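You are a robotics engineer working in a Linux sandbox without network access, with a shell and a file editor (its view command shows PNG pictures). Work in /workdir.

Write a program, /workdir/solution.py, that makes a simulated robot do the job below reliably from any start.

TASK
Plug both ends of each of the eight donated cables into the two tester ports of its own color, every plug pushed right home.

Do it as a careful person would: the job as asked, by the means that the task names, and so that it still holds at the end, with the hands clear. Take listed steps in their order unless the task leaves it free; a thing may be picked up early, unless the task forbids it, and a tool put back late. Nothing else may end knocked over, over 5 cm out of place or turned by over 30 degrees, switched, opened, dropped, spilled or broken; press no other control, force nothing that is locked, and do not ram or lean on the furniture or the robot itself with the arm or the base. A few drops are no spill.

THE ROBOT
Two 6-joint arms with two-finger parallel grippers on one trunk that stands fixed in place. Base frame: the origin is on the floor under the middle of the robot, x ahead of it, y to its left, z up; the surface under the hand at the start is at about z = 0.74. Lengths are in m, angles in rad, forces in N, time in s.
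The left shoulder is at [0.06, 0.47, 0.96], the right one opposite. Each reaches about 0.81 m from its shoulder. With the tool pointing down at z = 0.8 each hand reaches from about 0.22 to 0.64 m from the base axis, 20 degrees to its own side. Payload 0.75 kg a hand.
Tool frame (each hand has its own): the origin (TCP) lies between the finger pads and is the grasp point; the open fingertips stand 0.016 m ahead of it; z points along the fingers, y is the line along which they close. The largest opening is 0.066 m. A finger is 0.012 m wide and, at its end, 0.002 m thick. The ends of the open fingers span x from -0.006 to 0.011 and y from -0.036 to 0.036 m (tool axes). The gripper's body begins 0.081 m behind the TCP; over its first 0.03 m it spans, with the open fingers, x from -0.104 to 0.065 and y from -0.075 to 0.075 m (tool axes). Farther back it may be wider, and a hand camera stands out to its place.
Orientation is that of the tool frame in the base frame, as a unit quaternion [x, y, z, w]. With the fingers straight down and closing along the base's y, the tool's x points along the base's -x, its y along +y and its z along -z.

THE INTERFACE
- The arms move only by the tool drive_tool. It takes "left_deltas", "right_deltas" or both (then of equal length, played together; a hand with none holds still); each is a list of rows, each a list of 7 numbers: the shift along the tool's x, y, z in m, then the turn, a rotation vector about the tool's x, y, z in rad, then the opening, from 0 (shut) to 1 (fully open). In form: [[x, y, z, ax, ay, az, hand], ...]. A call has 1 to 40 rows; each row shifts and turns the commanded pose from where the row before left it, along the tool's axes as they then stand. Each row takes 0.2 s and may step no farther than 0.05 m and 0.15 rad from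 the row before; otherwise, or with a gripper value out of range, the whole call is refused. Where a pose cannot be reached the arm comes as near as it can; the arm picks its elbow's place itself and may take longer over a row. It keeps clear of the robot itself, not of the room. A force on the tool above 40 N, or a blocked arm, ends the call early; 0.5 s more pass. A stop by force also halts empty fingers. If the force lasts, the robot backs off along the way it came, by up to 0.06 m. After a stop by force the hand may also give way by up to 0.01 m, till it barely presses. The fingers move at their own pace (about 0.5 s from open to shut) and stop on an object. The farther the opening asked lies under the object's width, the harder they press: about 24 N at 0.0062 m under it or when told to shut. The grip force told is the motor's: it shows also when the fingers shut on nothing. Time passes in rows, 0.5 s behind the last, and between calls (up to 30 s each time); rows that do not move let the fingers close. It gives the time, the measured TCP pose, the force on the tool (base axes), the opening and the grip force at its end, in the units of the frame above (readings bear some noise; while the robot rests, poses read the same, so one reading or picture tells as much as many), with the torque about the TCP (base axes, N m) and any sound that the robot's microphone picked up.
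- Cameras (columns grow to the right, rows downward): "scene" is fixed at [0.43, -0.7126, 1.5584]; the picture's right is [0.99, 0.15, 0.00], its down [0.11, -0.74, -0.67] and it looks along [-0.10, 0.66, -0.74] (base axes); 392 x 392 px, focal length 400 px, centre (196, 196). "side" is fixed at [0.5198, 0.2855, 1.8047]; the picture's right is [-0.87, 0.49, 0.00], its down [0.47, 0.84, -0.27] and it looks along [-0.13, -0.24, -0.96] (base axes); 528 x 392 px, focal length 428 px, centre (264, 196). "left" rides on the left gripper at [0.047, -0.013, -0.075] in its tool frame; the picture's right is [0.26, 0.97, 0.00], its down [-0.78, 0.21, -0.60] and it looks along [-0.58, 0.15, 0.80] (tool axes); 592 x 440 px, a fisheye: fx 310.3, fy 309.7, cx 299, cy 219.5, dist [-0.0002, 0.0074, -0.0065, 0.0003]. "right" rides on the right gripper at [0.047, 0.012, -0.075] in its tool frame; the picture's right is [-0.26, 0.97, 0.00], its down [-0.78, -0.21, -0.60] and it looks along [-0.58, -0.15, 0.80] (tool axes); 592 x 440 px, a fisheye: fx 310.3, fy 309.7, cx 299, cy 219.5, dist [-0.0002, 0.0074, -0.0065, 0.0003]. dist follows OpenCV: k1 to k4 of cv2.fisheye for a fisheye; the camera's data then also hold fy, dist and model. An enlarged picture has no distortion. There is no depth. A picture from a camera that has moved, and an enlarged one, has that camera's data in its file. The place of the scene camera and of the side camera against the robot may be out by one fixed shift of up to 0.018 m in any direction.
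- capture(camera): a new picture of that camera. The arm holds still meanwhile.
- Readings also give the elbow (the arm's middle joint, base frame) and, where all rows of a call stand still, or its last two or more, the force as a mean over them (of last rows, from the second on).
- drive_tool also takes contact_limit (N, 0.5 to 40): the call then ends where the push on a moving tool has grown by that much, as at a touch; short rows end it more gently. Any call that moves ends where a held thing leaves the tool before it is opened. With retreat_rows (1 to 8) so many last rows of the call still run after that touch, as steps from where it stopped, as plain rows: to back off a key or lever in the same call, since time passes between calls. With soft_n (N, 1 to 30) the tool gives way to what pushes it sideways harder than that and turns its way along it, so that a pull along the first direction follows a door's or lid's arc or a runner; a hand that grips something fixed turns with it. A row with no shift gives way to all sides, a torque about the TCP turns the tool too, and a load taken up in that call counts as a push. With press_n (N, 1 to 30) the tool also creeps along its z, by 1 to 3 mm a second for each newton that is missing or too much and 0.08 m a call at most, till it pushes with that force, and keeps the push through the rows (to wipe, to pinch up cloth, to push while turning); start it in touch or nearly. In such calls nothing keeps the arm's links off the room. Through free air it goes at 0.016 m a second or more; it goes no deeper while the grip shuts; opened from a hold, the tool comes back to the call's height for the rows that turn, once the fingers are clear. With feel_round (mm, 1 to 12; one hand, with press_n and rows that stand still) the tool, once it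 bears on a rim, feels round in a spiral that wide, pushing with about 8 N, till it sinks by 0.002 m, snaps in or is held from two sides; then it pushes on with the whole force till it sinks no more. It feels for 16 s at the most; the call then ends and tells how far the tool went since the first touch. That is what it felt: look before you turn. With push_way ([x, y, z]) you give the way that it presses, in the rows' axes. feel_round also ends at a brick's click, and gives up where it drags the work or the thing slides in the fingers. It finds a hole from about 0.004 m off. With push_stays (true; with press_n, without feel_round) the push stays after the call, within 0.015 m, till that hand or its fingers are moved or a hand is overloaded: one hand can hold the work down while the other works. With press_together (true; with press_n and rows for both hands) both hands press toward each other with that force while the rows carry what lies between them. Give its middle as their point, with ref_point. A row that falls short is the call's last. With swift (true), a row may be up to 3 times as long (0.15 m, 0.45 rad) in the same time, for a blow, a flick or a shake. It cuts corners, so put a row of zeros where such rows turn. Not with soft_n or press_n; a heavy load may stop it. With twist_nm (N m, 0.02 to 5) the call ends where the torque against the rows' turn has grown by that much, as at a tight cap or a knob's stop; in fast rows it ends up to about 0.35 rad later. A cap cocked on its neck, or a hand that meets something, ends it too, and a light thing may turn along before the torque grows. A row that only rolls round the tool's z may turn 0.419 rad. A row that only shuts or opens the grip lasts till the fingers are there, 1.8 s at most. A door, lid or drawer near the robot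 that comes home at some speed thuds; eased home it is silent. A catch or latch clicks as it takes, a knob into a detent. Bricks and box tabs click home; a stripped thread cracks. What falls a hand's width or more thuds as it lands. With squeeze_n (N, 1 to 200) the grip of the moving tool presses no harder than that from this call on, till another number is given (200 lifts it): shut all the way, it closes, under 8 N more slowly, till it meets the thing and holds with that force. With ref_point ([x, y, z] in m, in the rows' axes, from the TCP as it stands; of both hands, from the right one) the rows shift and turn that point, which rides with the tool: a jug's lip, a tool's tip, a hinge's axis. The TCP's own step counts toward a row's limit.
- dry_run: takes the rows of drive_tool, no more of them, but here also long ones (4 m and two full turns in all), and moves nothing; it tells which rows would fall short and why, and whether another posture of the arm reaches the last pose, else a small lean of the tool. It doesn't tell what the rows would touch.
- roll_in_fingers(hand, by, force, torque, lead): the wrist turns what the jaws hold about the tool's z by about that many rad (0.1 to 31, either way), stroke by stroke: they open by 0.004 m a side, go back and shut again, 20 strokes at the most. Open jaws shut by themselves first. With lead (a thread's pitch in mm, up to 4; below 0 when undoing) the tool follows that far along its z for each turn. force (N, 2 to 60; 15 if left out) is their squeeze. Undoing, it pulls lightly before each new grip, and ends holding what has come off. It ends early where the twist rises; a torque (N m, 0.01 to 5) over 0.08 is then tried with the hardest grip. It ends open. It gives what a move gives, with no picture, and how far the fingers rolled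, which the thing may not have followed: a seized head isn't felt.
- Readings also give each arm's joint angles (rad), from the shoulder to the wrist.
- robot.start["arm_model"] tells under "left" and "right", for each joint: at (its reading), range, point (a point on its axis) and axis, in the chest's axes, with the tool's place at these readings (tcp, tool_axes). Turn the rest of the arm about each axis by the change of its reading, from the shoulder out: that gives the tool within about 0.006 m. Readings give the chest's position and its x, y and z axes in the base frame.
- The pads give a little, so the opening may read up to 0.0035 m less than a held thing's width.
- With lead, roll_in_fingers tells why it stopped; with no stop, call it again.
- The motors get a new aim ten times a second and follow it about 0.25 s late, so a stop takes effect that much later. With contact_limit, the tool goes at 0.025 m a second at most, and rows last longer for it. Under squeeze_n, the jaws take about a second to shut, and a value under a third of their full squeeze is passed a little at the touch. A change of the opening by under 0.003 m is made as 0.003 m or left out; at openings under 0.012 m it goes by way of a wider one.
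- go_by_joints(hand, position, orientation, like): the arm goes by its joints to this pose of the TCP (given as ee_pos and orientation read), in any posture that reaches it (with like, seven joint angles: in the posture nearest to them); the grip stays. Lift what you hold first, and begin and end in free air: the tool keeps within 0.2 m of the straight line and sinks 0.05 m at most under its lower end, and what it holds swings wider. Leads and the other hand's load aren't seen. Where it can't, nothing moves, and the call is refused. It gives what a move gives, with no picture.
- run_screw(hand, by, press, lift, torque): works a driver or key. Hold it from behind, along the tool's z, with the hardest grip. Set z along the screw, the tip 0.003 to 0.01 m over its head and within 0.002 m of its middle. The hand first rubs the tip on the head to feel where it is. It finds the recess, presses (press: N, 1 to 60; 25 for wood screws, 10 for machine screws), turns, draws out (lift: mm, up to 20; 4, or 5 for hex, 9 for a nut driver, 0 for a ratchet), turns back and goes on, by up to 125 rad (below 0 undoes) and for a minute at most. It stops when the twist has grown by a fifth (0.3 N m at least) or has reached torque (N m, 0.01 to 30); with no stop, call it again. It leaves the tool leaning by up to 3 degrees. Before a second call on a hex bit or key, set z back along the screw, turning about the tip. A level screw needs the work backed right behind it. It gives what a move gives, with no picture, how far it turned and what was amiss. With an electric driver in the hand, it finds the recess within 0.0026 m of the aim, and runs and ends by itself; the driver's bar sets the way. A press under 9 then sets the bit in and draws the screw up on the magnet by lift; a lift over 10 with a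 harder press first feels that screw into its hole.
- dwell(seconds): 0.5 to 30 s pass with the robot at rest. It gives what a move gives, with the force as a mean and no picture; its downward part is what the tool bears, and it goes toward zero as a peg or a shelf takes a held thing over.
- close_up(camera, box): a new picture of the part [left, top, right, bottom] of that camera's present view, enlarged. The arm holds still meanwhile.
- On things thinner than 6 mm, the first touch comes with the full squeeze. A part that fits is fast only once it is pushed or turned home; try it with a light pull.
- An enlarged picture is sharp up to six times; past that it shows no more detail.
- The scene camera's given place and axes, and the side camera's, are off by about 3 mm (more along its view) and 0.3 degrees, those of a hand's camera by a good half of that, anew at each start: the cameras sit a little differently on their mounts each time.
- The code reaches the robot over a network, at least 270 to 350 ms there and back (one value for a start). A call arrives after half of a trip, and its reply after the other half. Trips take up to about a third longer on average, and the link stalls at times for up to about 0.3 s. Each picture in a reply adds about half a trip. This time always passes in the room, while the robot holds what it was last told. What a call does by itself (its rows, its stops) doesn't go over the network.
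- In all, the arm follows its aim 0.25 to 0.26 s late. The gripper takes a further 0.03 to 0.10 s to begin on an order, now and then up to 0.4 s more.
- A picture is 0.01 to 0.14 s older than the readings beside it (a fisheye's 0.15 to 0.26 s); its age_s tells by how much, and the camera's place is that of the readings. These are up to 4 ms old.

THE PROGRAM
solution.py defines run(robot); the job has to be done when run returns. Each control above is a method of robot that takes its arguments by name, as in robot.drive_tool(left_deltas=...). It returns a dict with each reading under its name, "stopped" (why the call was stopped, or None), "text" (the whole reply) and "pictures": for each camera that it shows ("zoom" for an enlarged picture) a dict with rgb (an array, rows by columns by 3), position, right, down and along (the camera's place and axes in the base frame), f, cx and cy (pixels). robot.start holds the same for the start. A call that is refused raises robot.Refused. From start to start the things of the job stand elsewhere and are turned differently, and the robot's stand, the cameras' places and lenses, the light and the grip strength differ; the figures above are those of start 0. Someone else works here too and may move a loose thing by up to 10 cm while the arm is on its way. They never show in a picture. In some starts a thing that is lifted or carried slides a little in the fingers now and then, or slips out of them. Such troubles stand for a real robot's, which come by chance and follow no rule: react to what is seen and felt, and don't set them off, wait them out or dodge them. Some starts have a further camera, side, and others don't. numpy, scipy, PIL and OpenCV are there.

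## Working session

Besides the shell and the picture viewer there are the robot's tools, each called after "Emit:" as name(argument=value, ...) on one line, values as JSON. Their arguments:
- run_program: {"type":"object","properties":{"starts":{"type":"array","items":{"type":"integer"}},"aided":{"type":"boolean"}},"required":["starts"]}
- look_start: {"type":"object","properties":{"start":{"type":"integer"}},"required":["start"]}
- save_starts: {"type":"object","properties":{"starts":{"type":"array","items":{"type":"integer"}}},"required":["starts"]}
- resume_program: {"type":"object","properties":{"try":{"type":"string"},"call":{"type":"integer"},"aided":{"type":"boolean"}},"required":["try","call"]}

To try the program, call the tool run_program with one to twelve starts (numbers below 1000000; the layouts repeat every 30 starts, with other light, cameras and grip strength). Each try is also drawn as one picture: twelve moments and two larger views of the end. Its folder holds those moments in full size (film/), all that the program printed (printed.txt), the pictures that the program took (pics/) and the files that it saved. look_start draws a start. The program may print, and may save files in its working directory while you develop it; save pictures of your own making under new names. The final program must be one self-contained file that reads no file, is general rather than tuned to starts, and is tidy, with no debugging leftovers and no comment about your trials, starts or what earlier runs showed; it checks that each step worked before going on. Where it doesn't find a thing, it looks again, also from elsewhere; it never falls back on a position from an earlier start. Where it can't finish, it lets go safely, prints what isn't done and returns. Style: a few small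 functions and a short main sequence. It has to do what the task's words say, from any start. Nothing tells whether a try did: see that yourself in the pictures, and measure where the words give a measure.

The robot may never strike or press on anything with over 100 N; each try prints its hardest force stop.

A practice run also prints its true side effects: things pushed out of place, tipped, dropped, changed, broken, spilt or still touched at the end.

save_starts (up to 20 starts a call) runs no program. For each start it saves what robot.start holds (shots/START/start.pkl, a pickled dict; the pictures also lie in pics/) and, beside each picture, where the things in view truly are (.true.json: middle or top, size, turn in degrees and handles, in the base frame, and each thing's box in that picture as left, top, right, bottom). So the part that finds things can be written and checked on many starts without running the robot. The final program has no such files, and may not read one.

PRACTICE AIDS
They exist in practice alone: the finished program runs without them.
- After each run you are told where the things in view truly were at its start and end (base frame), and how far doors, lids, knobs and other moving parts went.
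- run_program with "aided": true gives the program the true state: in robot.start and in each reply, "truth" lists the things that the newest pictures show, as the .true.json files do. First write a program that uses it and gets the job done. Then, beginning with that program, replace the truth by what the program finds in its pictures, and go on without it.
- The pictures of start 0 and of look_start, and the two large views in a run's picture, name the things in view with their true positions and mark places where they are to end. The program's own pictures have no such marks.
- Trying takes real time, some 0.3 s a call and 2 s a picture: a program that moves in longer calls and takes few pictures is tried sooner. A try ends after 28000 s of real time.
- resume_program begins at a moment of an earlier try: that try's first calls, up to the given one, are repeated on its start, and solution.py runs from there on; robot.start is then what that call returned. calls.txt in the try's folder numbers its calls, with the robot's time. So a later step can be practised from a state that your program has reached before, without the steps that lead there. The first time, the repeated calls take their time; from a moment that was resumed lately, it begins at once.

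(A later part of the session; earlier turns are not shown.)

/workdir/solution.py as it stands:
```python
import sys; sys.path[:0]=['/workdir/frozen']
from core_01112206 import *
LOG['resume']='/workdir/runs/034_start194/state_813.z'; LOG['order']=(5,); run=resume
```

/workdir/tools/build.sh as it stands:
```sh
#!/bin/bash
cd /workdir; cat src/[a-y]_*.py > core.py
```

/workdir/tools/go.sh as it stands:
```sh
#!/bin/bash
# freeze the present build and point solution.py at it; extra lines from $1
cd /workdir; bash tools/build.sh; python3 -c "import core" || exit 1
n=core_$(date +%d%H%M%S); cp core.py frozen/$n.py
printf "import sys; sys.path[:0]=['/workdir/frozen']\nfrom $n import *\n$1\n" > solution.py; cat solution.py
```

View /workdir/v/a.png

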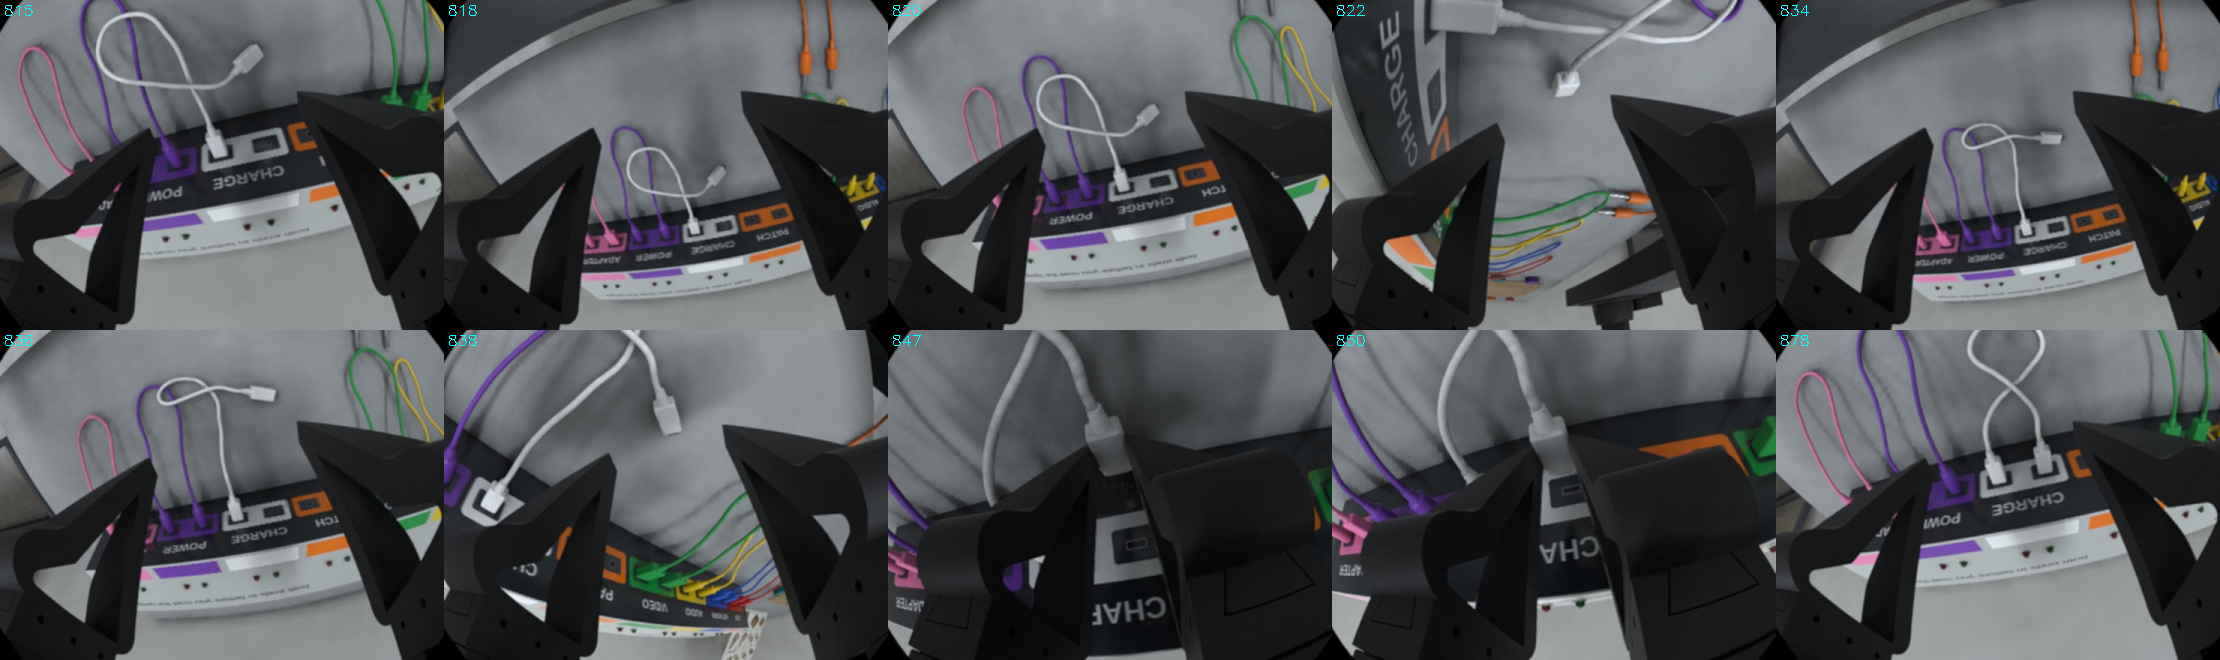

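```bash
cd /workdir && grep -B8 -A3 'STOPPED\|shove' runs/034_start102/printed.txt | cut -c1-420; for r in 145 148; do echo == $r; grep -B8 'swung' runs/034_start$r/printed.txt | cut -c1-260; done; grep -h 'measure' runs/034_*/printed.txt | sed 's/[][]/ /g' | awk '{p=$6<0?-$6:$6; if(p>4|| $9<0.2) print}' | head -40
```

```text
  measure [-0.3  0.1 -0.  -0.   0.6 -0. ] share 0.27
   near [-1.4 -0.1 -0.3]
  push -0.0,0.1,-0.3@0/7 1.0,0.1,-0.7@0/8 1.3,0.0,-0.7@0/12 2.0,-0.2,-0.7@2/11 2.7,0.1,-0.5@3/15 3.0,0.1,-0.5@5/15 4.1,-0.0,-0.6@6/14 4.7,-0.1,-0.6@7/19 5.2,-0.1,-0.5@8/17 6.2,0.0,-0.3@10/24 7.0,0.3,-0.6@11/20 7.6,0.1,-0.4@12/21 8.9,0.3,-0.2@13/24 10.2,0.2,-0.2@13/26 12.5,0.1,0.1@14/26 no
pink t=758 call 460 real 990
  port 1 [-1.4 -0.  -0.  -0.  -0.   0. ] share 0.00
  port -1 [-2.1 -0.1  0.4 -0.   0.1  0.1] share 0.28
  askew [-4.6  0.4  2.   0.3  7.5 -1.1] [ 5.2 -0.1 -1.1] share 0.30
  press width 5.5 tilt 14 [-0.   0.1  0.1 -0.1  0.1  0.1]
  push 6.1,0.2,0.3@0/14 5.9,0.0,-0.5@1/13 6.0,-0.1,-0.7@4/16 6.0,-0.1,-0.8@6/19 6.0,0.1,-1.2@8/21 6.3,-0.1,-1.1@10/22 6.6,-0.2,-1.1@12/23 7.2,-0.0,-1.3@14/22 7.5,-0.2,-1.2@15/28 8.0,-0.2,-0.7@17/31 9.1,-0.1,-0.4@19/29 9.2,-0.2,-0.6@19/35 no STOPPED stopped in row 3 (right hand): the force on the tool passed its limit at 40 N (the readings are from after the stop); the commanded pose is now the measured one
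  shove [11.3 -1.1  0.5] [-2. -0.  5.] SNAP stopped in row 5 (right hand): the force on the tool passed its limit at 42 N (the readings are from after the stop); the commanded pose is now the measured one
pink t=797 call 487 real 1032
 survey 2 whi(-190 -204 -37) whi(-180 -95 -15) pur(-212 -240 0) pur(-207 -303 -7) pin(-54 -174 45)
  fits [0.94 0.88 0.7  0.36 0.61 0.41 0.14]
== 145
 survey 2 red(-83 250 -7) red(-94 205 -7) blu(-198 245 -15) blu(-208 350 7) yel(-68 116 7)
  fits [0.94 0.88 0.25 0.88 0.5  0.34 0.63 0.65 0.66 0.62]
  inspect USB-A [-86.1 250.6   5.4  -0.   -0.   -5.5] share 0.94
  insert Port(colour=0, side=1) left effort 26 tilt 14 roll 0
  at grip [-0.5 -0.4 -0.1  0.2  0.1 -0.5] None
  width 16.0 of 17.0 along -2.0 gaps [12. 12.]
  measure [ 1.9 -0.5  0.4  0.1 -0.5 -0. ] share 0.43
  measure [-1.3  0.3 -1.7  0.  -7.1 -0. ] share 0.41
  SETBACK the plug has swung in the fingers 
== 148
 survey 2 gre(-69 -60 7) whi(-41 -169 -7) pur(-131 -179 15) pur(-135 -353 -29)
  fits [0.92 0.86]
  inspect barrel [-137.  -352.4    6.4    0.    -0.   -33.1] share 0.92
  insert Port(colour=6, side=-1) right effort 26 tilt 14 roll 0
  at grip [-0.8  1.4 -0.1  0.1  0.1 -0.5] None
  width 11.5 of 12.8 along 1.0 gaps [ 5.5 12. ]
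  measure [ 1.3  0.   0.7 -0.  -0.3 -0. ] share 0.25
  measure [ 0.1  0.3  0.3 -0.  -0.3 -0. ] share 0.26
  SETBACK the plug has swung in the fingers 
  push 6.1,0.2,0.3@0/14 5.9,0.0,-0.5@1/13 6.0,-0.1,-0.7@4/16 6.0,-0.1,-0.8@6/19 6.0,0.1,-1.2@8/21 6.3,-0.1,-1.1@10/22 6.6,-0.2,-1.1@12/23 7.2,-0.0,-1.3@14/22 7.5,-0.2,-1.2@15/28 8.0,-0.2,-0.7@17/31 9.1,-0.1,-0.4@19/29 9.2,-0.2,-0.6@19/35 no STOPPED stopped in row 3 (right hand): the force on the tool passed its limit at 40 N (the readings are from after the stop); the commanded pose is now the measured one
  measure  -0.1  0.  -0.1  0.  -4.4 -0.   share 0.37
  measure   -0.2   0.3  -0.7   0.2 -10.1  -0.1  share 0.52
  measure  -1.3  0.3 -1.7  0.  -7.1 -0.   share 0.41
  measure  10.4 -0.4 -0.6  0.  -7.2 -0.   share 0.20
  measure   0.1  0.3  0.6  0.  -4.3 -0.   share 0.39
```

```bash
cd /workdir && bash tools/go.sh
```

```text
import sys; sys.path[:0]=['/workdir/frozen']
from core_01115045 import *
```

Emit:
run_program(starts=[224,254,216,246,189,219,210,211,212,214,215,217])

```text
start 224: the program ran to its end; ended at 1667 s after 1020 calls; force stops 0; side effects: none; picture: runs/036_start224/film.png
truly, at the start (base frame, m): red cable middle [0.269, 0.193, 0.743]; red plug middle [0.372, 0.179, 0.745], turned -110.0 degrees; red plug middle [0.35, 0.139, 0.745], turned -110.0 degrees; blue cable middle [0.25, 0.299, 0.743]; blue plug middle [0.344, 0.271, 0.747], turned -119.0 degrees; blue plug middle [0.327, 0.229, 0.747], turned -119.0 degrees; yellow cable middle [0.349, 0.118, 0.743]; yellow plug middle [0.446, 0.153, 0.746], turned -107.0 degrees; yellow plug middle [0.427, 0.112, 0.746], turned -107.0 degrees; green cable middle [0.326, -0.115, 0.745]; green plug middle [0.424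, -0.09, 0.746], turned -90.0 degrees; green plug middle [0.423, -0.133, 0.746], turned -86.0 degrees; orange cable middle [0.308, -0.005, 0.743]; orange plug middle [0.419, 0.005, 0.747], turned -96.0 degrees; orange plug middle [0.408, -0.039, 0.747], turned -96.0 degrees; white cable middle [0.348, -0.178, 0.744]
truly, at the end (base frame, m): red cable middle [0.385, 0.242, 0.77]; red plug middle [0.479, 0.268, 0.792], turned -91.0 degrees; red plug middle [0.479, 0.223, 0.792], turned -90.0 degrees; blue cable middle [0.389, 0.151, 0.768]; blue plug middle [0.482, 0.178, 0.792], turned -90.0 degrees; blue plug middle [0.482, 0.132, 0.792], turned -89.0 degrees; yellow cable middle [0.407, 0.024, 0.779]; yellow plug middle [0.483, 0.088, 0.792], turned -90.0 degrees; yellow plug middle [0.483, 0.042, 0.792], turned -90.0 degrees; green cable middle [0.385, -0.031, 0.773]; green plug middle [0.48, -0.003, 0.792], turned -90.0 degrees; green plug middle [0.48, -0.048, 0.792], turned -90.0 degrees; orange cable middle [0.39, -0.126, 0.768]; orange plug middle [0.491, -0.092, 0.792], turned -90.0 degrees; orange plug middle [0.49, -0.138, 0.792], turned -90.0 degrees; white cable middle [0.394, -0.19, 0.768]

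start 254: the program ran to its end; ended at 1755 s after 1021 calls; force stops 0; side effects: none; picture: runs/036_start254/film.png
truly, at the start (base frame, m): red cable middle [0.269, 0.193, 0.743]; red plug middle [0.372, 0.179, 0.745], turned -110.0 degrees; red plug middle [0.35, 0.139, 0.745], turned -110.0 degrees; blue cable middle [0.25, 0.299, 0.743]; blue plug middle [0.344, 0.271, 0.747], turned -119.0 degrees; blue plug middle [0.327, 0.229, 0.747], turned -119.0 degrees; yellow cable middle [0.349, 0.118, 0.743]; yellow plug middle [0.446, 0.153, 0.746], turned -107.0 degrees; yellow plug middle [0.427, 0.112, 0.746], turned -107.0 degrees; green cable middle [0.326, -0.115, 0.745]; green plug middle [0.424, -0.09, 0.746], turned -90.0 degrees; green plug middle [0.423, -0.133, 0.746], turned -86.0 degrees; orange cable middle [0.308, -0.005, 0.743]; orange plug middle [0.419, 0.005, 0.747], turned -96.0 degrees; orange plug middle [0.408, -0.039, 0.747], turned -96.0 degrees; white cable middle [0.348, -0.178, 0.744]
truly, at the end (base frame, m): red cable middle [0.385, 0.243, 0.77]; red plug middle [0.48, 0.267, 0.792], turned -90.0 degrees; red plug middle [0.479, 0.223, 0.791], turned -90.0 degrees; blue cable middle [0.389, 0.15, 0.768]; blue plug middle [0.482, 0.178, 0.792], turned -90.0 degrees; blue plug middle [0.482, 0.133, 0.792], turned -90.0 degrees; yellow cable middle [0.409, 0.024, 0.774]; yellow plug middle [0.483, 0.087, 0.792], turned -90.0 degrees; yellow plug middle [0.482, 0.042, 0.792], turned -90.0 degrees; green cable middle [0.417, -0.008, 0.778]; green plug middle [0.48, -0.003, 0.792], turned -90.0 degrees; green plug middle [0.48, -0.047, 0.791], turned -90.0 degrees; orange cable middle [0.387, -0.118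, 0.772]; orange plug middle [0.49, -0.092, 0.792], turned -90.0 degrees; orange plug middle [0.49, -0.138, 0.792], turned -90.0 degrees; white cable middle [0.39, -0.193, 0.771]

start 216: the program ran to its end; ended at 1666 s after 1019 calls; force stops 0; side effects: none; picture: runs/036_start216/film.png
truly, at the start (base frame, m): red cable middle [0.329, 0.136, 0.744]; red plug middle [0.423, 0.173, 0.745], turned -74.0 degrees; red plug middle [0.428, 0.128, 0.745], turned -74.0 degrees; blue cable middle [0.25, 0.178, 0.743]; blue plug middle [0.345, 0.201, 0.747], turned -90.0 degrees; blue plug middle [0.352, 0.156, 0.747], turned -90.0 degrees; yellow cable middle [0.314, 0.061, 0.743]; yellow plug middle [0.413, 0.083, 0.746], turned -90.0 degrees; yellow plug middle [0.408, 0.038, 0.746], turned -90.0 degrees; green cable middle [0.343, -0.157, 0.744]; green plug middle [0.439, -0.134, 0.746], turned -89.0 degrees; green plug middle [0.443, -0.178, 0.746], turned -90.0 degrees; orange cable middle [0.295, -0.012, 0.743]; orange plug middle [0.406, 0.003, 0.747], turned -94.0 degrees; orange plug middle [0.397, -0.042, 0.747], turned -94.0 degrees; white cable middle [0.289, -0.206, 0.743]
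truly, at the end (base frame, m): red cable middle [0.386, 0.254, 0.771]; red plug middle [0.48, 0.267, 0.791], turned -90.0 degrees; red plug middle [0.479, 0.222, 0.792], turned -90.0 degrees; blue cable middle [0.386, 0.158, 0.772]; blue plug middle [0.481, 0.178, 0.792], turned -91.0 degrees; blue plug middle [0.481, 0.132, 0.792], turned -90.0 degrees; yellow cable middle [0.388, 0.065, 0.775]; yellow plug middle [0.483, 0.088, 0.792], turned -90.0 degrees; yellow plug middle [0.482, 0.043, 0.792], turned -90.0 degrees; green cable middle [0.386, -0.029, 0.771]; green plug middle [0.48, -0.003, 0.792], turned -90.0 degrees; green plug middle [0.48, -0.048, 0.792], turned -89.0 degrees; orange cable middle [0.392, -0.125, 0.777]; orange plug middle [0.491, -0.137, 0.792], turned -90.0 degrees; orange plug middle [0.49, -0.092, 0.792], turned -88.0 degrees; white cable middle [0.393, -0.192, 0.769]

start 246: the program ran to its end; ended at 1579 s after 998 calls; force stops 2, the hardest at 42 N; side effects: none; picture: runs/036_start246/film.png
truly, at the start (base frame, m): red cable middle [0.329, 0.136, 0.744]; red plug middle [0.423, 0.173, 0.745], turned -74.0 degrees; red plug middle [0.428, 0.128, 0.745], turned -74.0 degrees; blue cable middle [0.25, 0.178, 0.743]; blue plug middle [0.345, 0.201, 0.747], turned -90.0 degrees; blue plug middle [0.352, 0.156, 0.747], turned -90.0 degrees; yellow cable middle [0.314, 0.061, 0.743]; yellow plug middle [0.413, 0.083, 0.746], turned -90.0 degrees; yellow plug middle [0.408, 0.038, 0.746], turned -90.0 degrees; green cable middle [0.343, -0.157, 0.744]; green plug middle [0.439, -0.134, 0.746], turned -89.0 degrees; green plug middle [0.443, -0.178, 0.746], turned -90.0 degrees; orange cable middle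 [0.295, -0.012, 0.743]; orange plug middle [0.406, 0.003, 0.747], turned -94.0 degrees; orange plug middle [0.397, -0.042, 0.747], turned -94.0 degrees; white cable middle [0.289, -0.206, 0.743]
truly, at the end (base frame, m): red cable middle [0.386, 0.254, 0.773]; red plug middle [0.48, 0.267, 0.792], turned -90.0 degrees; red plug middle [0.479, 0.222, 0.792], turned -90.0 degrees; blue cable middle [0.387, 0.158, 0.773]; blue plug middle [0.482, 0.178, 0.792], turned -90.0 degrees; blue plug middle [0.482, 0.132, 0.792], turned -90.0 degrees; yellow cable middle [0.389, 0.063, 0.774]; yellow plug middle [0.483, 0.088, 0.792], turned -90.0 degrees; yellow plug middle [0.483, 0.042, 0.792], turned -89.0 degrees; green cable middle [0.387, -0.03, 0.77]; green plug middle [0.48, -0.003, 0.792], turned -89.0 degrees; green plug middle [0.48, -0.048, 0.792], turned -90.0 degrees; orange cable middle [0.39, -0.127, 0.768]; orange plug middle [0.49, -0.092, 0.792], turned -90.0 degrees; orange plug middle [0.49, -0.138, 0.792], turned -90.0 degrees; white cable middle [0.393, -0.192, 0.768]

start 189: the program ran to its end; ended at 1486 s after 909 calls; force stops 1, the hardest at 40 N; side effects: none; picture: runs/036_start189/film.png
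truly, at the start (base frame, m): red cable middle [0.349, 0.209, 0.743]; red plug middle [0.428, 0.277, 0.745], turned -60.0 degrees; red plug middle [0.433, 0.248, 0.745], turned -52.0 degrees; blue cable middle [0.418, 0.46, 0.743]; blue plug middle [0.511, 0.431, 0.747], turned -121.0 degrees; blue plug middle [0.493, 0.389, 0.747], turned -121.0 degrees; yellow cable middle [0.364, 0.144, 0.748]; yellow plug middle [0.465, 0.163, 0.747], turned 107.0 degrees; yellow plug middle [0.447, 0.143, 0.746], turned 73.0 degrees; green cable middle [0.351, -0.017, 0.745]; green plug middle [0.447, 0.011, 0.746], turned -86.0 degrees; green plug middle [0.448, -0.024, 0.746], turned -82.0 degrees; orange cable middle [0.341, 0.045, 0.745]; orange plug middle [0.425, 0.11, 0.747], turned -68.0 degrees; orange plug middle [0.451, 0.066, 0.747], turned -70.0 degrees; white cable middle [0.371, -0.077, 0.744]
truly, at the end (base frame, m): red cable middle [0.435, 0.342, 0.77]; red plug middle [0.53, 0.368, 0.792], turned -90.0 degrees; red plug middle [0.529, 0.323, 0.792], turned -90.0 degrees; blue cable middle [0.438, 0.255, 0.768]; blue plug middle [0.531, 0.278, 0.792], turned -90.0 degrees; blue plug middle [0.532, 0.233, 0.792], turned -90.0 degrees; yellow cable middle [0.441, 0.166, 0.791]; yellow plug middle [0.533, 0.188, 0.792], turned 90.0 degrees; yellow plug middle [0.533, 0.143, 0.792], turned 89.0 degrees; green cable middle [0.436, 0.07, 0.771]; green plug middle [0.53, 0.098, 0.792], turned -90.0 degrees; green plug middle [0.53, 0.053, 0.792], turned -90.0 degrees; orange cable middle [0.439, -0.027, 0.773]; orange plug middle [0.541, 0.008, 0.792], turned -90.0 degrees; orange plug middle [0.541, -0.037, 0.792], turned -90.0 degrees; white cable middle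 [0.442, -0.092, 0.768]

start 219: the program ran to its end; ended at 1526 s after 921 calls; force stops 0; side effects: none; picture: runs/036_start219/film.png
truly, at the start (base frame, m): red cable middle [0.35, 0.209, 0.743]; red plug middle [0.43, 0.277, 0.745], turned -59.0 degrees; red plug middle [0.433, 0.249, 0.745], turned -51.0 degrees; blue cable middle [0.418, 0.46, 0.743]; blue plug middle [0.511, 0.431, 0.747], turned -121.0 degrees; blue plug middle [0.493, 0.389, 0.747], turned -121.0 degrees; yellow cable middle [0.359, 0.154, 0.752]; yellow plug middle [0.464, 0.16, 0.748], turned 103.0 degrees; yellow plug middle [0.44, 0.146, 0.746], turned 68.0 degrees; green cable middle [0.351, -0.017, 0.745]; green plug middle [0.447, 0.011, 0.746], turned -87.0 degrees; green plug middle [0.448, -0.024, 0.746], turned -82.0 degrees; orange cable middle [0.341, 0.043, 0.745]; orange plug middle [0.426, 0.109, 0.747], turned -68.0 degrees; orange plug middle [0.451, 0.064, 0.747], turned -69.0 degrees; white cable middle [0.37, -0.077, 0.744]
truly, at the end (base frame, m): red cable middle [0.435, 0.343, 0.77]; red plug middle [0.53, 0.367, 0.792], turned -90.0 degrees; red plug middle [0.529, 0.322, 0.791], turned -90.0 degrees; blue cable middle [0.438, 0.254, 0.769]; blue plug middle [0.532, 0.278, 0.792], turned -90.0 degrees; blue plug middle [0.532, 0.232, 0.792], turned -90.0 degrees; yellow cable middle [0.441, 0.17, 0.786]; yellow plug middle [0.533, 0.187, 0.792], turned 90.0 degrees; yellow plug middle [0.532, 0.142, 0.791], turned 88.0 degrees; green cable middle [0.436, 0.069, 0.771]; green plug middle [0.53, 0.097, 0.792], turned -89.0 degrees; green plug middle [0.53, 0.053, 0.792], turned -90.0 degrees; orange cable middle [0.439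, -0.027, 0.772]; orange plug middle [0.541, 0.008, 0.792], turned -91.0 degrees; orange plug middle [0.541, -0.038, 0.792], turned -90.0 degrees; white cable middle [0.443, -0.093, 0.768]

start 210: the program ran to its end; ended at 1459 s after 887 calls; force stops 0; side effects: none; picture: runs/036_start210/film.png
truly, at the start (base frame, m): red cable middle [0.286, 0.201, 0.743]; red plug middle [0.386, 0.23, 0.745], turned -86.0 degrees; red plug middle [0.382, 0.185, 0.745], turned -86.0 degrees; blue cable middle [0.327, 0.289, 0.743]; blue plug middle [0.396, 0.358, 0.747], turned -58.0 degrees; blue plug middle [0.425, 0.323, 0.747], turned -58.0 degrees; yellow cable middle [0.35, 0.147, 0.743]; yellow plug middle [0.447, 0.177, 0.746], turned -85.0 degrees; yellow plug middle [0.445, 0.132, 0.746], turned -85.0 degrees; green cable middle [0.306, -0.05, 0.743]; green plug middle [0.4, -0.025, 0.746], turned -88.0 degrees; green plug middle [0.408, -0.069, 0.746], turned -88.0 degrees; orange cable middle [0.302, 0.032, 0.743]; orange plug middle [0.41, 0.058, 0.747], turned -87.0 degrees; orange plug middle [0.406, 0.013, 0.747], turned -87.0 degrees; white cable middle [0.296, -0.175, 0.743]
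truly, at the end (base frame, m): red cable middle [0.385, 0.292, 0.77]; red plug middle [0.48, 0.317, 0.792], turned -90.0 degrees; red plug middle [0.479, 0.272, 0.791], turned -90.0 degrees; blue cable middle [0.389, 0.202, 0.769]; blue plug middle [0.482, 0.227, 0.792], turned -90.0 degrees; blue plug middle [0.482, 0.182, 0.792], turned -90.0 degrees; yellow cable middle [0.387, 0.112, 0.775]; yellow plug middle [0.482, 0.137, 0.792], turned -90.0 degrees; yellow plug middle [0.482, 0.092, 0.792], turned -90.0 degrees; green cable middle [0.385, 0.027, 0.772]; green plug middle [0.48, 0.048, 0.792], turned -90.0 degrees; green plug middle [0.48, 0.003, 0.792], turned -90.0 degrees; orange cable middle [0.39, -0.075, 0.768]; orange plug middle [0.491, -0.042, 0.792], turned -90.0 degrees; orange plug middle [0.49, -0.088, 0.792], turned -90.0 degrees; white cable middle [0.388, -0.153, 0.777]

start 211: the program ran to its end; ended at 1573 s after 981 calls; force stops 1, the hardest at 40 N; side effects: none; picture: runs/036_start211/film.png
truly, at the start (base frame, m): red cable middle [0.306, 0.306, 0.743]; red plug middle [0.401, 0.262, 0.745], turned -129.0 degrees; red plug middle [0.366, 0.231, 0.745], turned -125.0 degrees; blue cable middle [0.291, 0.316, 0.746]; blue plug middle [0.357, 0.388, 0.747], turned -57.0 degrees; blue plug middle [0.388, 0.353, 0.747], turned -57.0 degrees; yellow cable middle [0.342, 0.173, 0.743]; yellow plug middle [0.439, 0.204, 0.746], turned -85.0 degrees; yellow plug middle [0.437, 0.158, 0.746], turned -85.0 degrees; green cable middle [0.351, -0.038, 0.743]; green plug middle [0.443, -0.039, 0.746], turned -94.0 degrees; green plug middle [0.445, -0.085, 0.746], turned -94.0 degrees; orange cable middle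 [0.298, 0.098, 0.743]; orange plug middle [0.41, 0.106, 0.747], turned -97.0 degrees; orange plug middle [0.398, 0.062, 0.747], turned -97.0 degrees; white cable middle [0.282, -0.088, 0.743]
truly, at the end (base frame, m): red cable middle [0.385, 0.343, 0.769]; red plug middle [0.48, 0.368, 0.792], turned -91.0 degrees; red plug middle [0.479, 0.322, 0.791], turned -90.0 degrees; blue cable middle [0.387, 0.258, 0.772]; blue plug middle [0.482, 0.277, 0.792], turned -90.0 degrees; blue plug middle [0.482, 0.232, 0.792], turned -90.0 degrees; yellow cable middle [0.388, 0.164, 0.775]; yellow plug middle [0.483, 0.188, 0.792], turned -90.0 degrees; yellow plug middle [0.483, 0.142, 0.792], turned -89.0 degrees; green cable middle [0.389, 0.094, 0.773]; green plug middle [0.48, 0.098, 0.792], turned -90.0 degrees; green plug middle [0.48, 0.053, 0.792], turned -90.0 degrees; orange cable middle [0.388, -0.026, 0.773]; orange plug middle [0.49, 0.008, 0.792], turned -90.0 degrees; orange plug middle [0.49, -0.038, 0.792], turned -90.0 degrees; white cable middle [0.389, -0.102, 0.775]

start 212: the program ran to its end; ended at 1489 s after 894 calls; force stops 0; side effects: none; picture: runs/036_start212/film.png
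truly, at the start (base frame, m): red cable middle [0.394, 0.255, 0.743]; red plug middle [0.497, 0.263, 0.745], turned -98.0 degrees; red plug middle [0.484, 0.219, 0.745], turned -98.0 degrees; blue cable middle [0.322, 0.341, 0.743]; blue plug middle [0.417, 0.365, 0.747], turned -89.0 degrees; blue plug middle [0.423, 0.32, 0.747], turned -89.0 degrees; yellow cable middle [0.357, 0.163, 0.743]; yellow plug middle [0.458, 0.18, 0.746], turned -93.0 degrees; yellow plug middle [0.45, 0.136, 0.746], turned -93.0 degrees; green cable middle [0.368, -0.016, 0.743]; green plug middle [0.463, 0.007, 0.746], turned -90.0 degrees; green plug middle [0.468, -0.038, 0.746], turned -90.0 degrees; orange cable middle [0.313, 0.058, 0.743]; orange plug middle [0.424, 0.094, 0.747], turned -78.0 degrees; orange plug middle [0.411, 0.056, 0.747], turned -76.0 degrees; white cable middle [0.366, -0.118, 0.743]
truly, at the end (base frame, m): red cable middle [0.435, 0.345, 0.769]; red plug middle [0.53, 0.368, 0.791], turned -91.0 degrees; red plug middle [0.528, 0.322, 0.792], turned -90.0 degrees; blue cable middle [0.439, 0.248, 0.768]; blue plug middle [0.532, 0.278, 0.791], turned -90.0 degrees; blue plug middle [0.532, 0.232, 0.792], turned -90.0 degrees; yellow cable middle [0.438, 0.166, 0.777]; yellow plug middle [0.533, 0.188, 0.792], turned -90.0 degrees; yellow plug middle [0.532, 0.142, 0.792], turned -89.0 degrees; green cable middle [0.435, 0.079, 0.772]; green plug middle [0.53, 0.098, 0.792], turned -91.0 degrees; green plug middle [0.529, 0.053, 0.792], turned -91.0 degrees; orange cable middle [0.438, -0.026, 0.772]; orange plug middle [0.54, 0.008, 0.792], turned -91.0 degrees; orange plug middle [0.54, -0.038, 0.792], turned -90.0 degrees; white cable middle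 [0.438, -0.103, 0.772]

start 214: the program ran to its end; ended at 1627 s after 1010 calls; force stops 2, the hardest at 40 N; side effects: none; picture: runs/036_start214/film.png
truly, at the start (base frame, m): red cable middle [0.323, 0.209, 0.747]; red plug middle [0.424, 0.217, 0.746], turned -100.0 degrees; red plug middle [0.416, 0.175, 0.746], turned -99.0 degrees; blue cable middle [0.367, 0.241, 0.743]; blue plug middle [0.432, 0.313, 0.747], turned -57.0 degrees; blue plug middle [0.463, 0.28, 0.747], turned -55.0 degrees; yellow cable middle [0.393, 0.184, 0.744]; yellow plug middle [0.497, 0.196, 0.746], turned -91.0 degrees; yellow plug middle [0.48, 0.153, 0.746], turned -94.0 degrees; green cable middle [0.377, -0.063, 0.743]; green plug middle [0.472, -0.042, 0.746], turned -91.0 degrees; green plug middle [0.477, -0.087, 0.746], turned -91.0 degrees; orange cable middle [0.368, 0.016, 0.743]; orange plug middle [0.478, 0.038, 0.747], turned -90.0 degrees; orange plug middle [0.472, -0.007, 0.747], turned -90.0 degrees; white cable middle [0.323, -0.161, 0.743]
truly, at the end (base frame, m): red cable middle [0.435, 0.292, 0.771]; red plug middle [0.53, 0.317, 0.792], turned -90.0 degrees; red plug middle [0.529, 0.272, 0.792], turned -90.0 degrees; blue cable middle [0.439, 0.2, 0.769]; blue plug middle [0.532, 0.227, 0.792], turned -90.0 degrees; blue plug middle [0.532, 0.182, 0.792], turned -90.0 degrees; yellow cable middle [0.439, 0.112, 0.774]; yellow plug middle [0.533, 0.138, 0.792], turned -90.0 degrees; yellow plug middle [0.533, 0.092, 0.792], turned -90.0 degrees; green cable middle [0.435, 0.027, 0.772]; green plug middle [0.529, 0.048, 0.792], turned -91.0 degrees; green plug middle [0.53, 0.003, 0.792], turned -91.0 degrees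; orange cable middle [0.44, -0.075, 0.769]; orange plug middle [0.541, -0.042, 0.792], turned -90.0 degrees; orange plug middle [0.54, -0.088, 0.792], turned -90.0 degrees; white cable middle [0.439, -0.153, 0.773]

start 215: the program ran to its end; ended at 1535 s after 901 calls; force stops 3, the hardest at 40 N; side effects: none; picture: runs/036_start215/film.png
truly, at the start (base frame, m): red cable middle [0.398, 0.251, 0.75]; red plug middle [0.497, 0.227, 0.745], turned -115.0 degrees; red plug middle [0.472, 0.189, 0.745], turned -115.0 degrees; blue cable middle [0.326, 0.213, 0.744]; blue plug middle [0.387, 0.291, 0.747], turned -51.0 degrees; blue plug middle [0.418, 0.259, 0.747], turned -53.0 degrees; yellow cable middle [0.36, 0.154, 0.744]; yellow plug middle [0.459, 0.131, 0.746], turned -112.0 degrees; yellow plug middle [0.438, 0.099, 0.746], turned -111.0 degrees; green cable middle [0.393, -0.094, 0.743]; green plug middle [0.49, -0.1, 0.746], turned -106.0 degrees; green plug middle [0.483, -0.145, 0.746], turned -106.0 degrees; orange cable middle [0.323, 0.026, 0.743]; orange plug middle [0.433, 0.042, 0.747], turned -93.0 degrees; orange plug middle [0.425, -0.002, 0.747], turned -93.0 degrees; white cable middle [0.319, -0.174, 0.744]
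truly, at the end (base frame, m): red cable middle [0.485, 0.25, 0.805]; red plug middle [0.53, 0.317, 0.792], turned -90.0 degrees; red plug middle [0.529, 0.273, 0.792], turned -91.0 degrees; blue cable middle [0.463, 0.163, 0.787]; blue plug middle [0.532, 0.182, 0.792], turned -90.0 degrees; blue plug middle [0.532, 0.227, 0.792], turned -89.0 degrees; yellow cable middle [0.474, 0.159, 0.78]; yellow plug middle [0.533, 0.138, 0.792], turned -92.0 degrees; yellow plug middle [0.533, 0.093, 0.792], turned 90.0 degrees; green cable middle [0.436, 0.027, 0.772]; green plug middle [0.53, 0.047, 0.792], turned -90.0 degrees; green plug middle [0.53, 0.002, 0.792], turned -90.0 degrees; orange cable middle [0.44, -0.075, 0.768]; orange plug middle [0.54, -0.042, 0.792], turned -90.0 degrees; orange plug middle [0.541, -0.088, 0.792], turned -90.0 degrees; white cable middle [0.439, -0.152, 0.774]

start 217: the program ran to its end; ended at 1826 s after 1148 calls; force stops 0; side effects: none; picture: runs/036_start217/film.png
truly, at the start (base frame, m): red cable middle [0.336, 0.214, 0.743]; red plug middle [0.439, 0.222, 0.745], turned -98.0 degrees; red plug middle [0.426, 0.178, 0.745], turned -98.0 degrees; blue cable middle [0.352, 0.286, 0.743]; blue plug middle [0.447, 0.306, 0.747], turned -91.0 degrees; blue plug middle [0.453, 0.261, 0.747], turned -91.0 degrees; yellow cable middle [0.403, 0.147, 0.743]; yellow plug middle [0.5, 0.181, 0.746], turned -91.0 degrees; yellow plug middle [0.493, 0.136, 0.746], turned -91.0 degrees; green cable middle [0.395, -0.06, 0.743]; green plug middle [0.492, -0.061, 0.746], turned -104.0 degrees; green plug middle [0.487, -0.106, 0.746], turned -104.0 degrees; orange cable middle [0.358, 0.02, 0.743];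 orange plug middle [0.468, 0.037, 0.747], turned -92.0 degrees; orange plug middle [0.46, -0.007, 0.747], turned -92.0 degrees; white cable middle [0.313, -0.17, 0.744]
truly, at the end (base frame, m): red cable middle [0.435, 0.292, 0.771]; red plug middle [0.53, 0.317, 0.792], turned -90.0 degrees; red plug middle [0.529, 0.273, 0.791], turned -90.0 degrees; blue cable middle [0.438, 0.202, 0.768]; blue plug middle [0.532, 0.228, 0.791], turned -90.0 degrees; blue plug middle [0.532, 0.183, 0.792], turned -90.0 degrees; yellow cable middle [0.44, 0.098, 0.778]; yellow plug middle [0.532, 0.138, 0.792], turned -90.0 degrees; yellow plug middle [0.532, 0.092, 0.792], turned -90.0 degrees; green cable middle [0.435, 0.029, 0.772]; green plug middle [0.53, 0.048, 0.792], turned -91.0 degrees; green plug middle [0.53, 0.003, 0.792], turned -91.0 degrees; orange cable middle [0.44, -0.075, 0.768]; orange plug middle [0.541, -0.042, 0.792], turned -90.0 degrees; orange plug middle [0.541, -0.088, 0.792], turned -90.0 degrees; white cable middle [0.439, -0.152, 0.774]
```

```bash
cd /workdir && python3 tools/sum.py 036 | cut -c1-400; grep -H 'STOPPED\|shove\|SETBACK' runs/036_*/printed.txt | sed 's/runs.036_//; s/.printed.txt//' | awk '{l=length($0); print substr($0,1,20) " ... " substr($0,l>260?l-240:21)}'
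```

```text
tart189 real 1935 ['cpu 88'] {'clear': 4, 'moves': 8, 'insert': 16, 'snap': 15, 'spread': 1, 'press': 1} OK
      
tart210 real 1873 ['cpu 77'] {'clear': 5, 'moves': 7, 'insert': 16, 'snap': 16, 'wait': 1, 'spread': 2} OK
      
tart211 real 1945 ['cpu 93'] {'clear': 7, 'moves': 9, 'insert': 17, 'snap': 15, 'spread': 1, 'press': 1} OK
      blu@126:the plug has swung in the fingers 
tart212 real 1890 ['cpu 80'] {'clear': 6, 'moves': 7, 'insert': 16, 'snap': 16} OK
      
tart214 real 2046 ['cpu 91'] {'clear': 5, 'moves': 8, 'insert': 16, 'snap': 15, 'wait': 1, 'spread': 2, 'press': 4} OK
      
tart215 real 2103 ['cpu 98'] {'clear': 5, 'moves': 8, 'insert': 16, 'snap': 16, 'wait': 1, 'spread': 4} OK
      yel@136:stopped in row 20 (left hand): the x3
tart216 real 2115 ['cpu 103'] {'clear': 6, 'moves': 13, 'insert': 17, 'snap': 16, 'spread': 1} OK
      pin@424:the plug has swung in the fingers 
tart217 real 2336 ['cpu 97'] {'clear': 7, 'moves': 9, 'insert': 17, 'snap': 15, 'wait': 1, 'spread': 1, 'press': 3} OK
      whi@700:stopped in row 8 (right hand): the
tart219 real 1991 ['cpu 82'] {'clear': 4, 'moves': 7, 'insert': 16, 'snap': 16, 'spread': 1, 'press': 1} OK
      
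tart224 real 2114 ['cpu 98'] {'clear': 6, 'moves': 11, 'insert': 16, 'snap': 16, 'wait': 1, 'spread': 1, 'press': 1} OK
      
tart246 real 2004 ['cpu 91'] {'clear': 5, 'moves': 10, 'insert': 16, 'snap': 16, 'spread': 2, 'press': 3} OK
      
tart254 real 2190 ['cpu 115'] {'clear': 5, 'moves': 13, 'insert': 16, 'snap': 16, 'wait': 3, 'spread': 2} OK
      gre@820:the arm fell short 
Counter({'stopped in row 20 (left hand):': 3, 'the plug has swung in the fing': 2, 'stopped in row 8 (right hand):': 1, 'the arm fell short ': 1})
start189:  shove [31 ... .7 -2.2 -1.1] [ 1. -2.  2.] SNAP stopped in row 5 (left hand): the force on the tool passed its limit at 40 N (the readings are from after the stop); the commanded pose is now the measured one
start211:  SETBACK t ... he plug has swung in the fingers 
start211:  shove [10 ... .9  0.  -1.8] [2. 4. 0.] SNAP stopped in row 5 (right hand): the force on the tool passed its limit at 40 N (the readings are from after the stop); the commanded pose is now the measured one
start214:  push 0.4, ... .8,0.5@13/29 20.0,1.2,0.5@15/30 20.2,1.5,0.6@17/34 21.8,1.3,0.9@19/29 no STOPPED stopped in row 2 (right hand): the force on the tool passed its limit at 40 N (the readings are from after the stop); the commanded pose is now the measured one
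start214:  shove [22 ... .6  1.6 -1.1] [-34. -14.   0.] no None
start214:  shove [27 ... .6  2.  -0.5] [-32. -11.  -1.] no None
start214:  shove [28 ... .6  0.5 -1. ] [-1. -1.  1.] no stopped in row 5 (right hand): the force on the tool passed its limit at 40 N (the readings are from after the stop); the commanded pose is now the measured one
start215:  SETBACK s ... topped in row 20 (left hand): the force on the tool passed its limit at 40 N (the readings are from after the stop); the commanded pose is now the measured one 
start215:  SETBACK s ... topped in row 20 (left hand): the force on the tool passed its limit at 40 N (the readings are from after the stop); the commanded pose is now the measured one 
start215:  SETBACK s ... topped in row 20 (left hand): the force on the tool passed its limit at 40 N (the readings are from after the stop); the commanded pose is now the measured one 
start216:  SETBACK t ... he plug has swung in the fingers 
start217:  SETBACK s ... topped in row 8 (right hand): the held thing left the tool; the commanded pose is now the measured one 
start217:  shove [20 ... .3  1.5 -2.4] [-32. -10.  -1.] no None
start246:  push 3.5, ... 3,-2.4@19/28 4.6,0.3,-2.2@21/31 6.4,0.0,-1.5@23/28 6.7,0.1,-1.4@22/35 no STOPPED stopped in row 3 (right hand): the force on the tool passed its limit at 40 N (the readings are from after the stop); the commanded pose is now the measured one
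start246:  shove [ 7 ... .5  0.2 -2.2] [-0.  1.  2.] no stopped in row 4 (right hand): the force on the tool passed its limit at 42 N (the readings are from after the stop); the commanded pose is now the measured one
start254:  SETBACK t ... he arm fell short 
```

```bash
cd /workdir && for r in 224 254 216 246 189 219; do echo == $r; grep -v 'fits\|push\|near\|measure\|at grip\|  port\|width' runs/036_start$r/printed.txt | cut -c1-160 | sed -n '/unhook/,/^orange/p' | grep -v '^white\|^orange'; done
```

```text
== 224
 unhook from green
  inspect USB-C [-88.8 -99.4   5.7   8.6  -1.1 -58.4] share 0.85
  to [-215. -410.    0.] right tilt 0 skew 0
 survey 2 ora(-208 30 -7) whi(-216 -261 7) whi(-223 -172 7)
  inspect USB-C [-225.8 -171.1    5.1    0.     0.     5.3] share 0.92
  to [-145. -110.    0.] right tilt 0 skew 0
 survey 2 ora(-209 30 -7) whi(-144 -110 0) whi(-212 -255 -15)
  inspect USB-C [-145.5 -109.2    5.1    0.     0.     0.1] share 0.94
  insert Port(colour=5, side=1) right effort 27 tilt 25 roll 0
 survey 2 ora(-209 30 -7) whi(-203 -256 -67)
  inspect USB-C [-203.3 -254.6    5.1    0.    -0.   -72. ] share 0.94
  insert Port(colour=5, side=-1) right effort 26 tilt 20 roll 0
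== 254
 unhook from white
  inspect video [-63.2 -70.    5.9   0.    0.   21.5] share 0.95
  to [-205.   80.    0.] right tilt 14 skew 22
green t=1094 call 664 real 1423
 survey 2 gre(-138 -17 75) gre(-214 -52 59) ora(-93 30 0) ora(-89 74 7)
 unhook from white
  inspect video [-216.1  -52.2    4.8   -0.     0.1   57.9] share 0.88
  to [-215.  320.    0.] left tilt -29 skew 0
green t=1139 call 682 real 1489
 survey 2 gre(-217 174 67) gre(-180 16 -142) ora(-93 36 0) ora(-82 66 0)
 wait for orange
== 216
 unhook from green
  inspect USB-C [-152.7  -88.9    5.1    0.    -0.   -70. ] share 0.93
  to [-215. -410.    0.] right tilt -10 skew 0
 survey 2 whi(-236 -177 7) whi(-217 -262 7)
  inspect USB-C [-237.9 -177.1    5.1    0.     0.     7.8] share 0.90
  to [-145. -110.    0.] right tilt 0 skew 0
 survey 2 whi(-144 -111 0) whi(-213 -256 -22)
  inspect USB-C [-145.9 -110.3    5.1    0.     0.     0.1] share 0.94
  insert Port(colour=5, side=1) right effort 26 tilt 25 roll 0
 survey 2 whi(-200 -258 -75)
   missed by 9 813 
  inspect USB-C [-200.8 -254.5    5.1    0.    -0.   -75.7] share 0.93
  insert Port(colour=5, side=-1) right effort 26 tilt 20 roll 0
== 246
 unhook from green
  inspect USB-C [-127.  -125.     5.1    0.    -0.   -59.5] share 0.94
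  to [-215. -410.    0.] right tilt 0 skew 0
   missed by 8 773 
 survey 2 ora(-209 34 7) whi(-215 -262 7) whi(-223 -181 7)
  inspect USB-C [-225.1 -180.     5.1    0.     0.     6.2] share 0.85
  to [-145. -110.    0.] right tilt 0 skew 0
 survey 2 ora(-208 34 7) whi(-146 -111 0) whi(-211 -257 -22)
  inspect USB-C [-147.4 -110.7    5.1    0.    -0.     0.1] share 0.94
  insert Port(colour=5, side=1) right effort 26 tilt 25 roll 0
 survey 2 ora(-208 34 7) whi(-201 -258 -75)
   missed by 9 831 
  inspect USB-C [-201.6 -256.9    5.1    0.    -0.   -77.4] share 0.94
  insert Port(colour=5, side=-1) right effort 26 tilt 20 roll 0
   missed by 8 867 
== 189
 unhook from green
  inspect USB-C [-116.6 -106.3    4.3    2.9    1.5  -69.9] share 0.86
  to [-215. -410.    0.] right tilt -10 skew 0
   missed by 8 654 
 survey 2 ora(-215 36 15) whi(-217 -265 7) whi(-226 -179 7)
  inspect USB-C [-228.3 -177.5    5.1   -0.    -0.     5.8] share 0.94
  insert Port(colour=5, side=1) right effort 32 tilt 40 roll 0
 survey 2 ora(-214 35 15) whi(-196 -272 -75)
  inspect USB-C [-196.9 -268.7    5.1    0.    -0.   -75.5] share 0.93
  insert Port(colour=5, side=-1) right effort 29 tilt 45 roll 0
== 219
 unhook from green
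  inspect USB-C [-115.8 -102.3    5.1    0.    -0.   -68.6] share 0.93
  to [-215. -410.    0.] right tilt 0 skew 0
 survey 2 ora(-215 37 15) whi(-214 -264 7) whi(-224 -180 0)
  inspect USB-C [-225.6 -178.7    5.1   -0.    -0.     4.8] share 0.90
  insert Port(colour=5, side=1) right effort 32 tilt 40 roll 0
 survey 2 ora(-215 37 15) whi(-195 -270 -75)
  inspect USB-C [-195.2 -267.6    5.1    0.    -0.   -72.7] share 0.94
  insert Port(colour=5, side=-1) right effort 29 tilt 45 roll 0
```

```bash
cd /workdir && ls && ls runs | tail -30 && wc -l src/*.py && cat tools/final.sh && cat solution.py
```

```text
__pycache__
core.py
final.py
frozen
pics
runs
shots
solution.py
src
src_v1
src_v2
src_v3
src_v4
src_v5
src_v6
src_v7
start0
tools
v
033_start69
033_start72
033_start93
033_start96
033_start99
034_start102
034_start128
034_start129
034_start136
034_start141
034_start145
034_start148
034_start156
034_start159
034_start164
034_start186
034_start194
035_start194
036_start189
036_start210
036_start211
036_start212
036_start214
036_start215
036_start216
036_start217
036_start219
036_start224
036_start246
036_start254
  166 src/a_base.py
  126 src/b_tester.py
   85 src/c_kin.py
  113 src/c_plug.py
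   70 src/c_spot.py
  248 src/d_hand.py
  140 src/e_plan.py
  327 src/f_act.py
  377 src/g_job.py
  115 src/y_dev.py
 1767 total
#!/bin/bash
# builds the self-contained program as final.py; with "go" also installs it as solution.py
cd /workdir; cat src/[a-x]_*.py | grep -v '#DEV$' > final.py
python3 -c "import final" || exit 1
grep -n 'LOG\|DEV\|fmt(\|draw(' final.py; awk 'length>140{print FILENAME": "FNR" long"}' final.py; wc -l final.py
[ "$1" = go ] && cp final.py solution.py && cp final.py frozen/final_$(date +%d%H%M%S).py
exit 0
import sys; sys.path[:0]=['/workdir/frozen']
from core_01115045 import *
```

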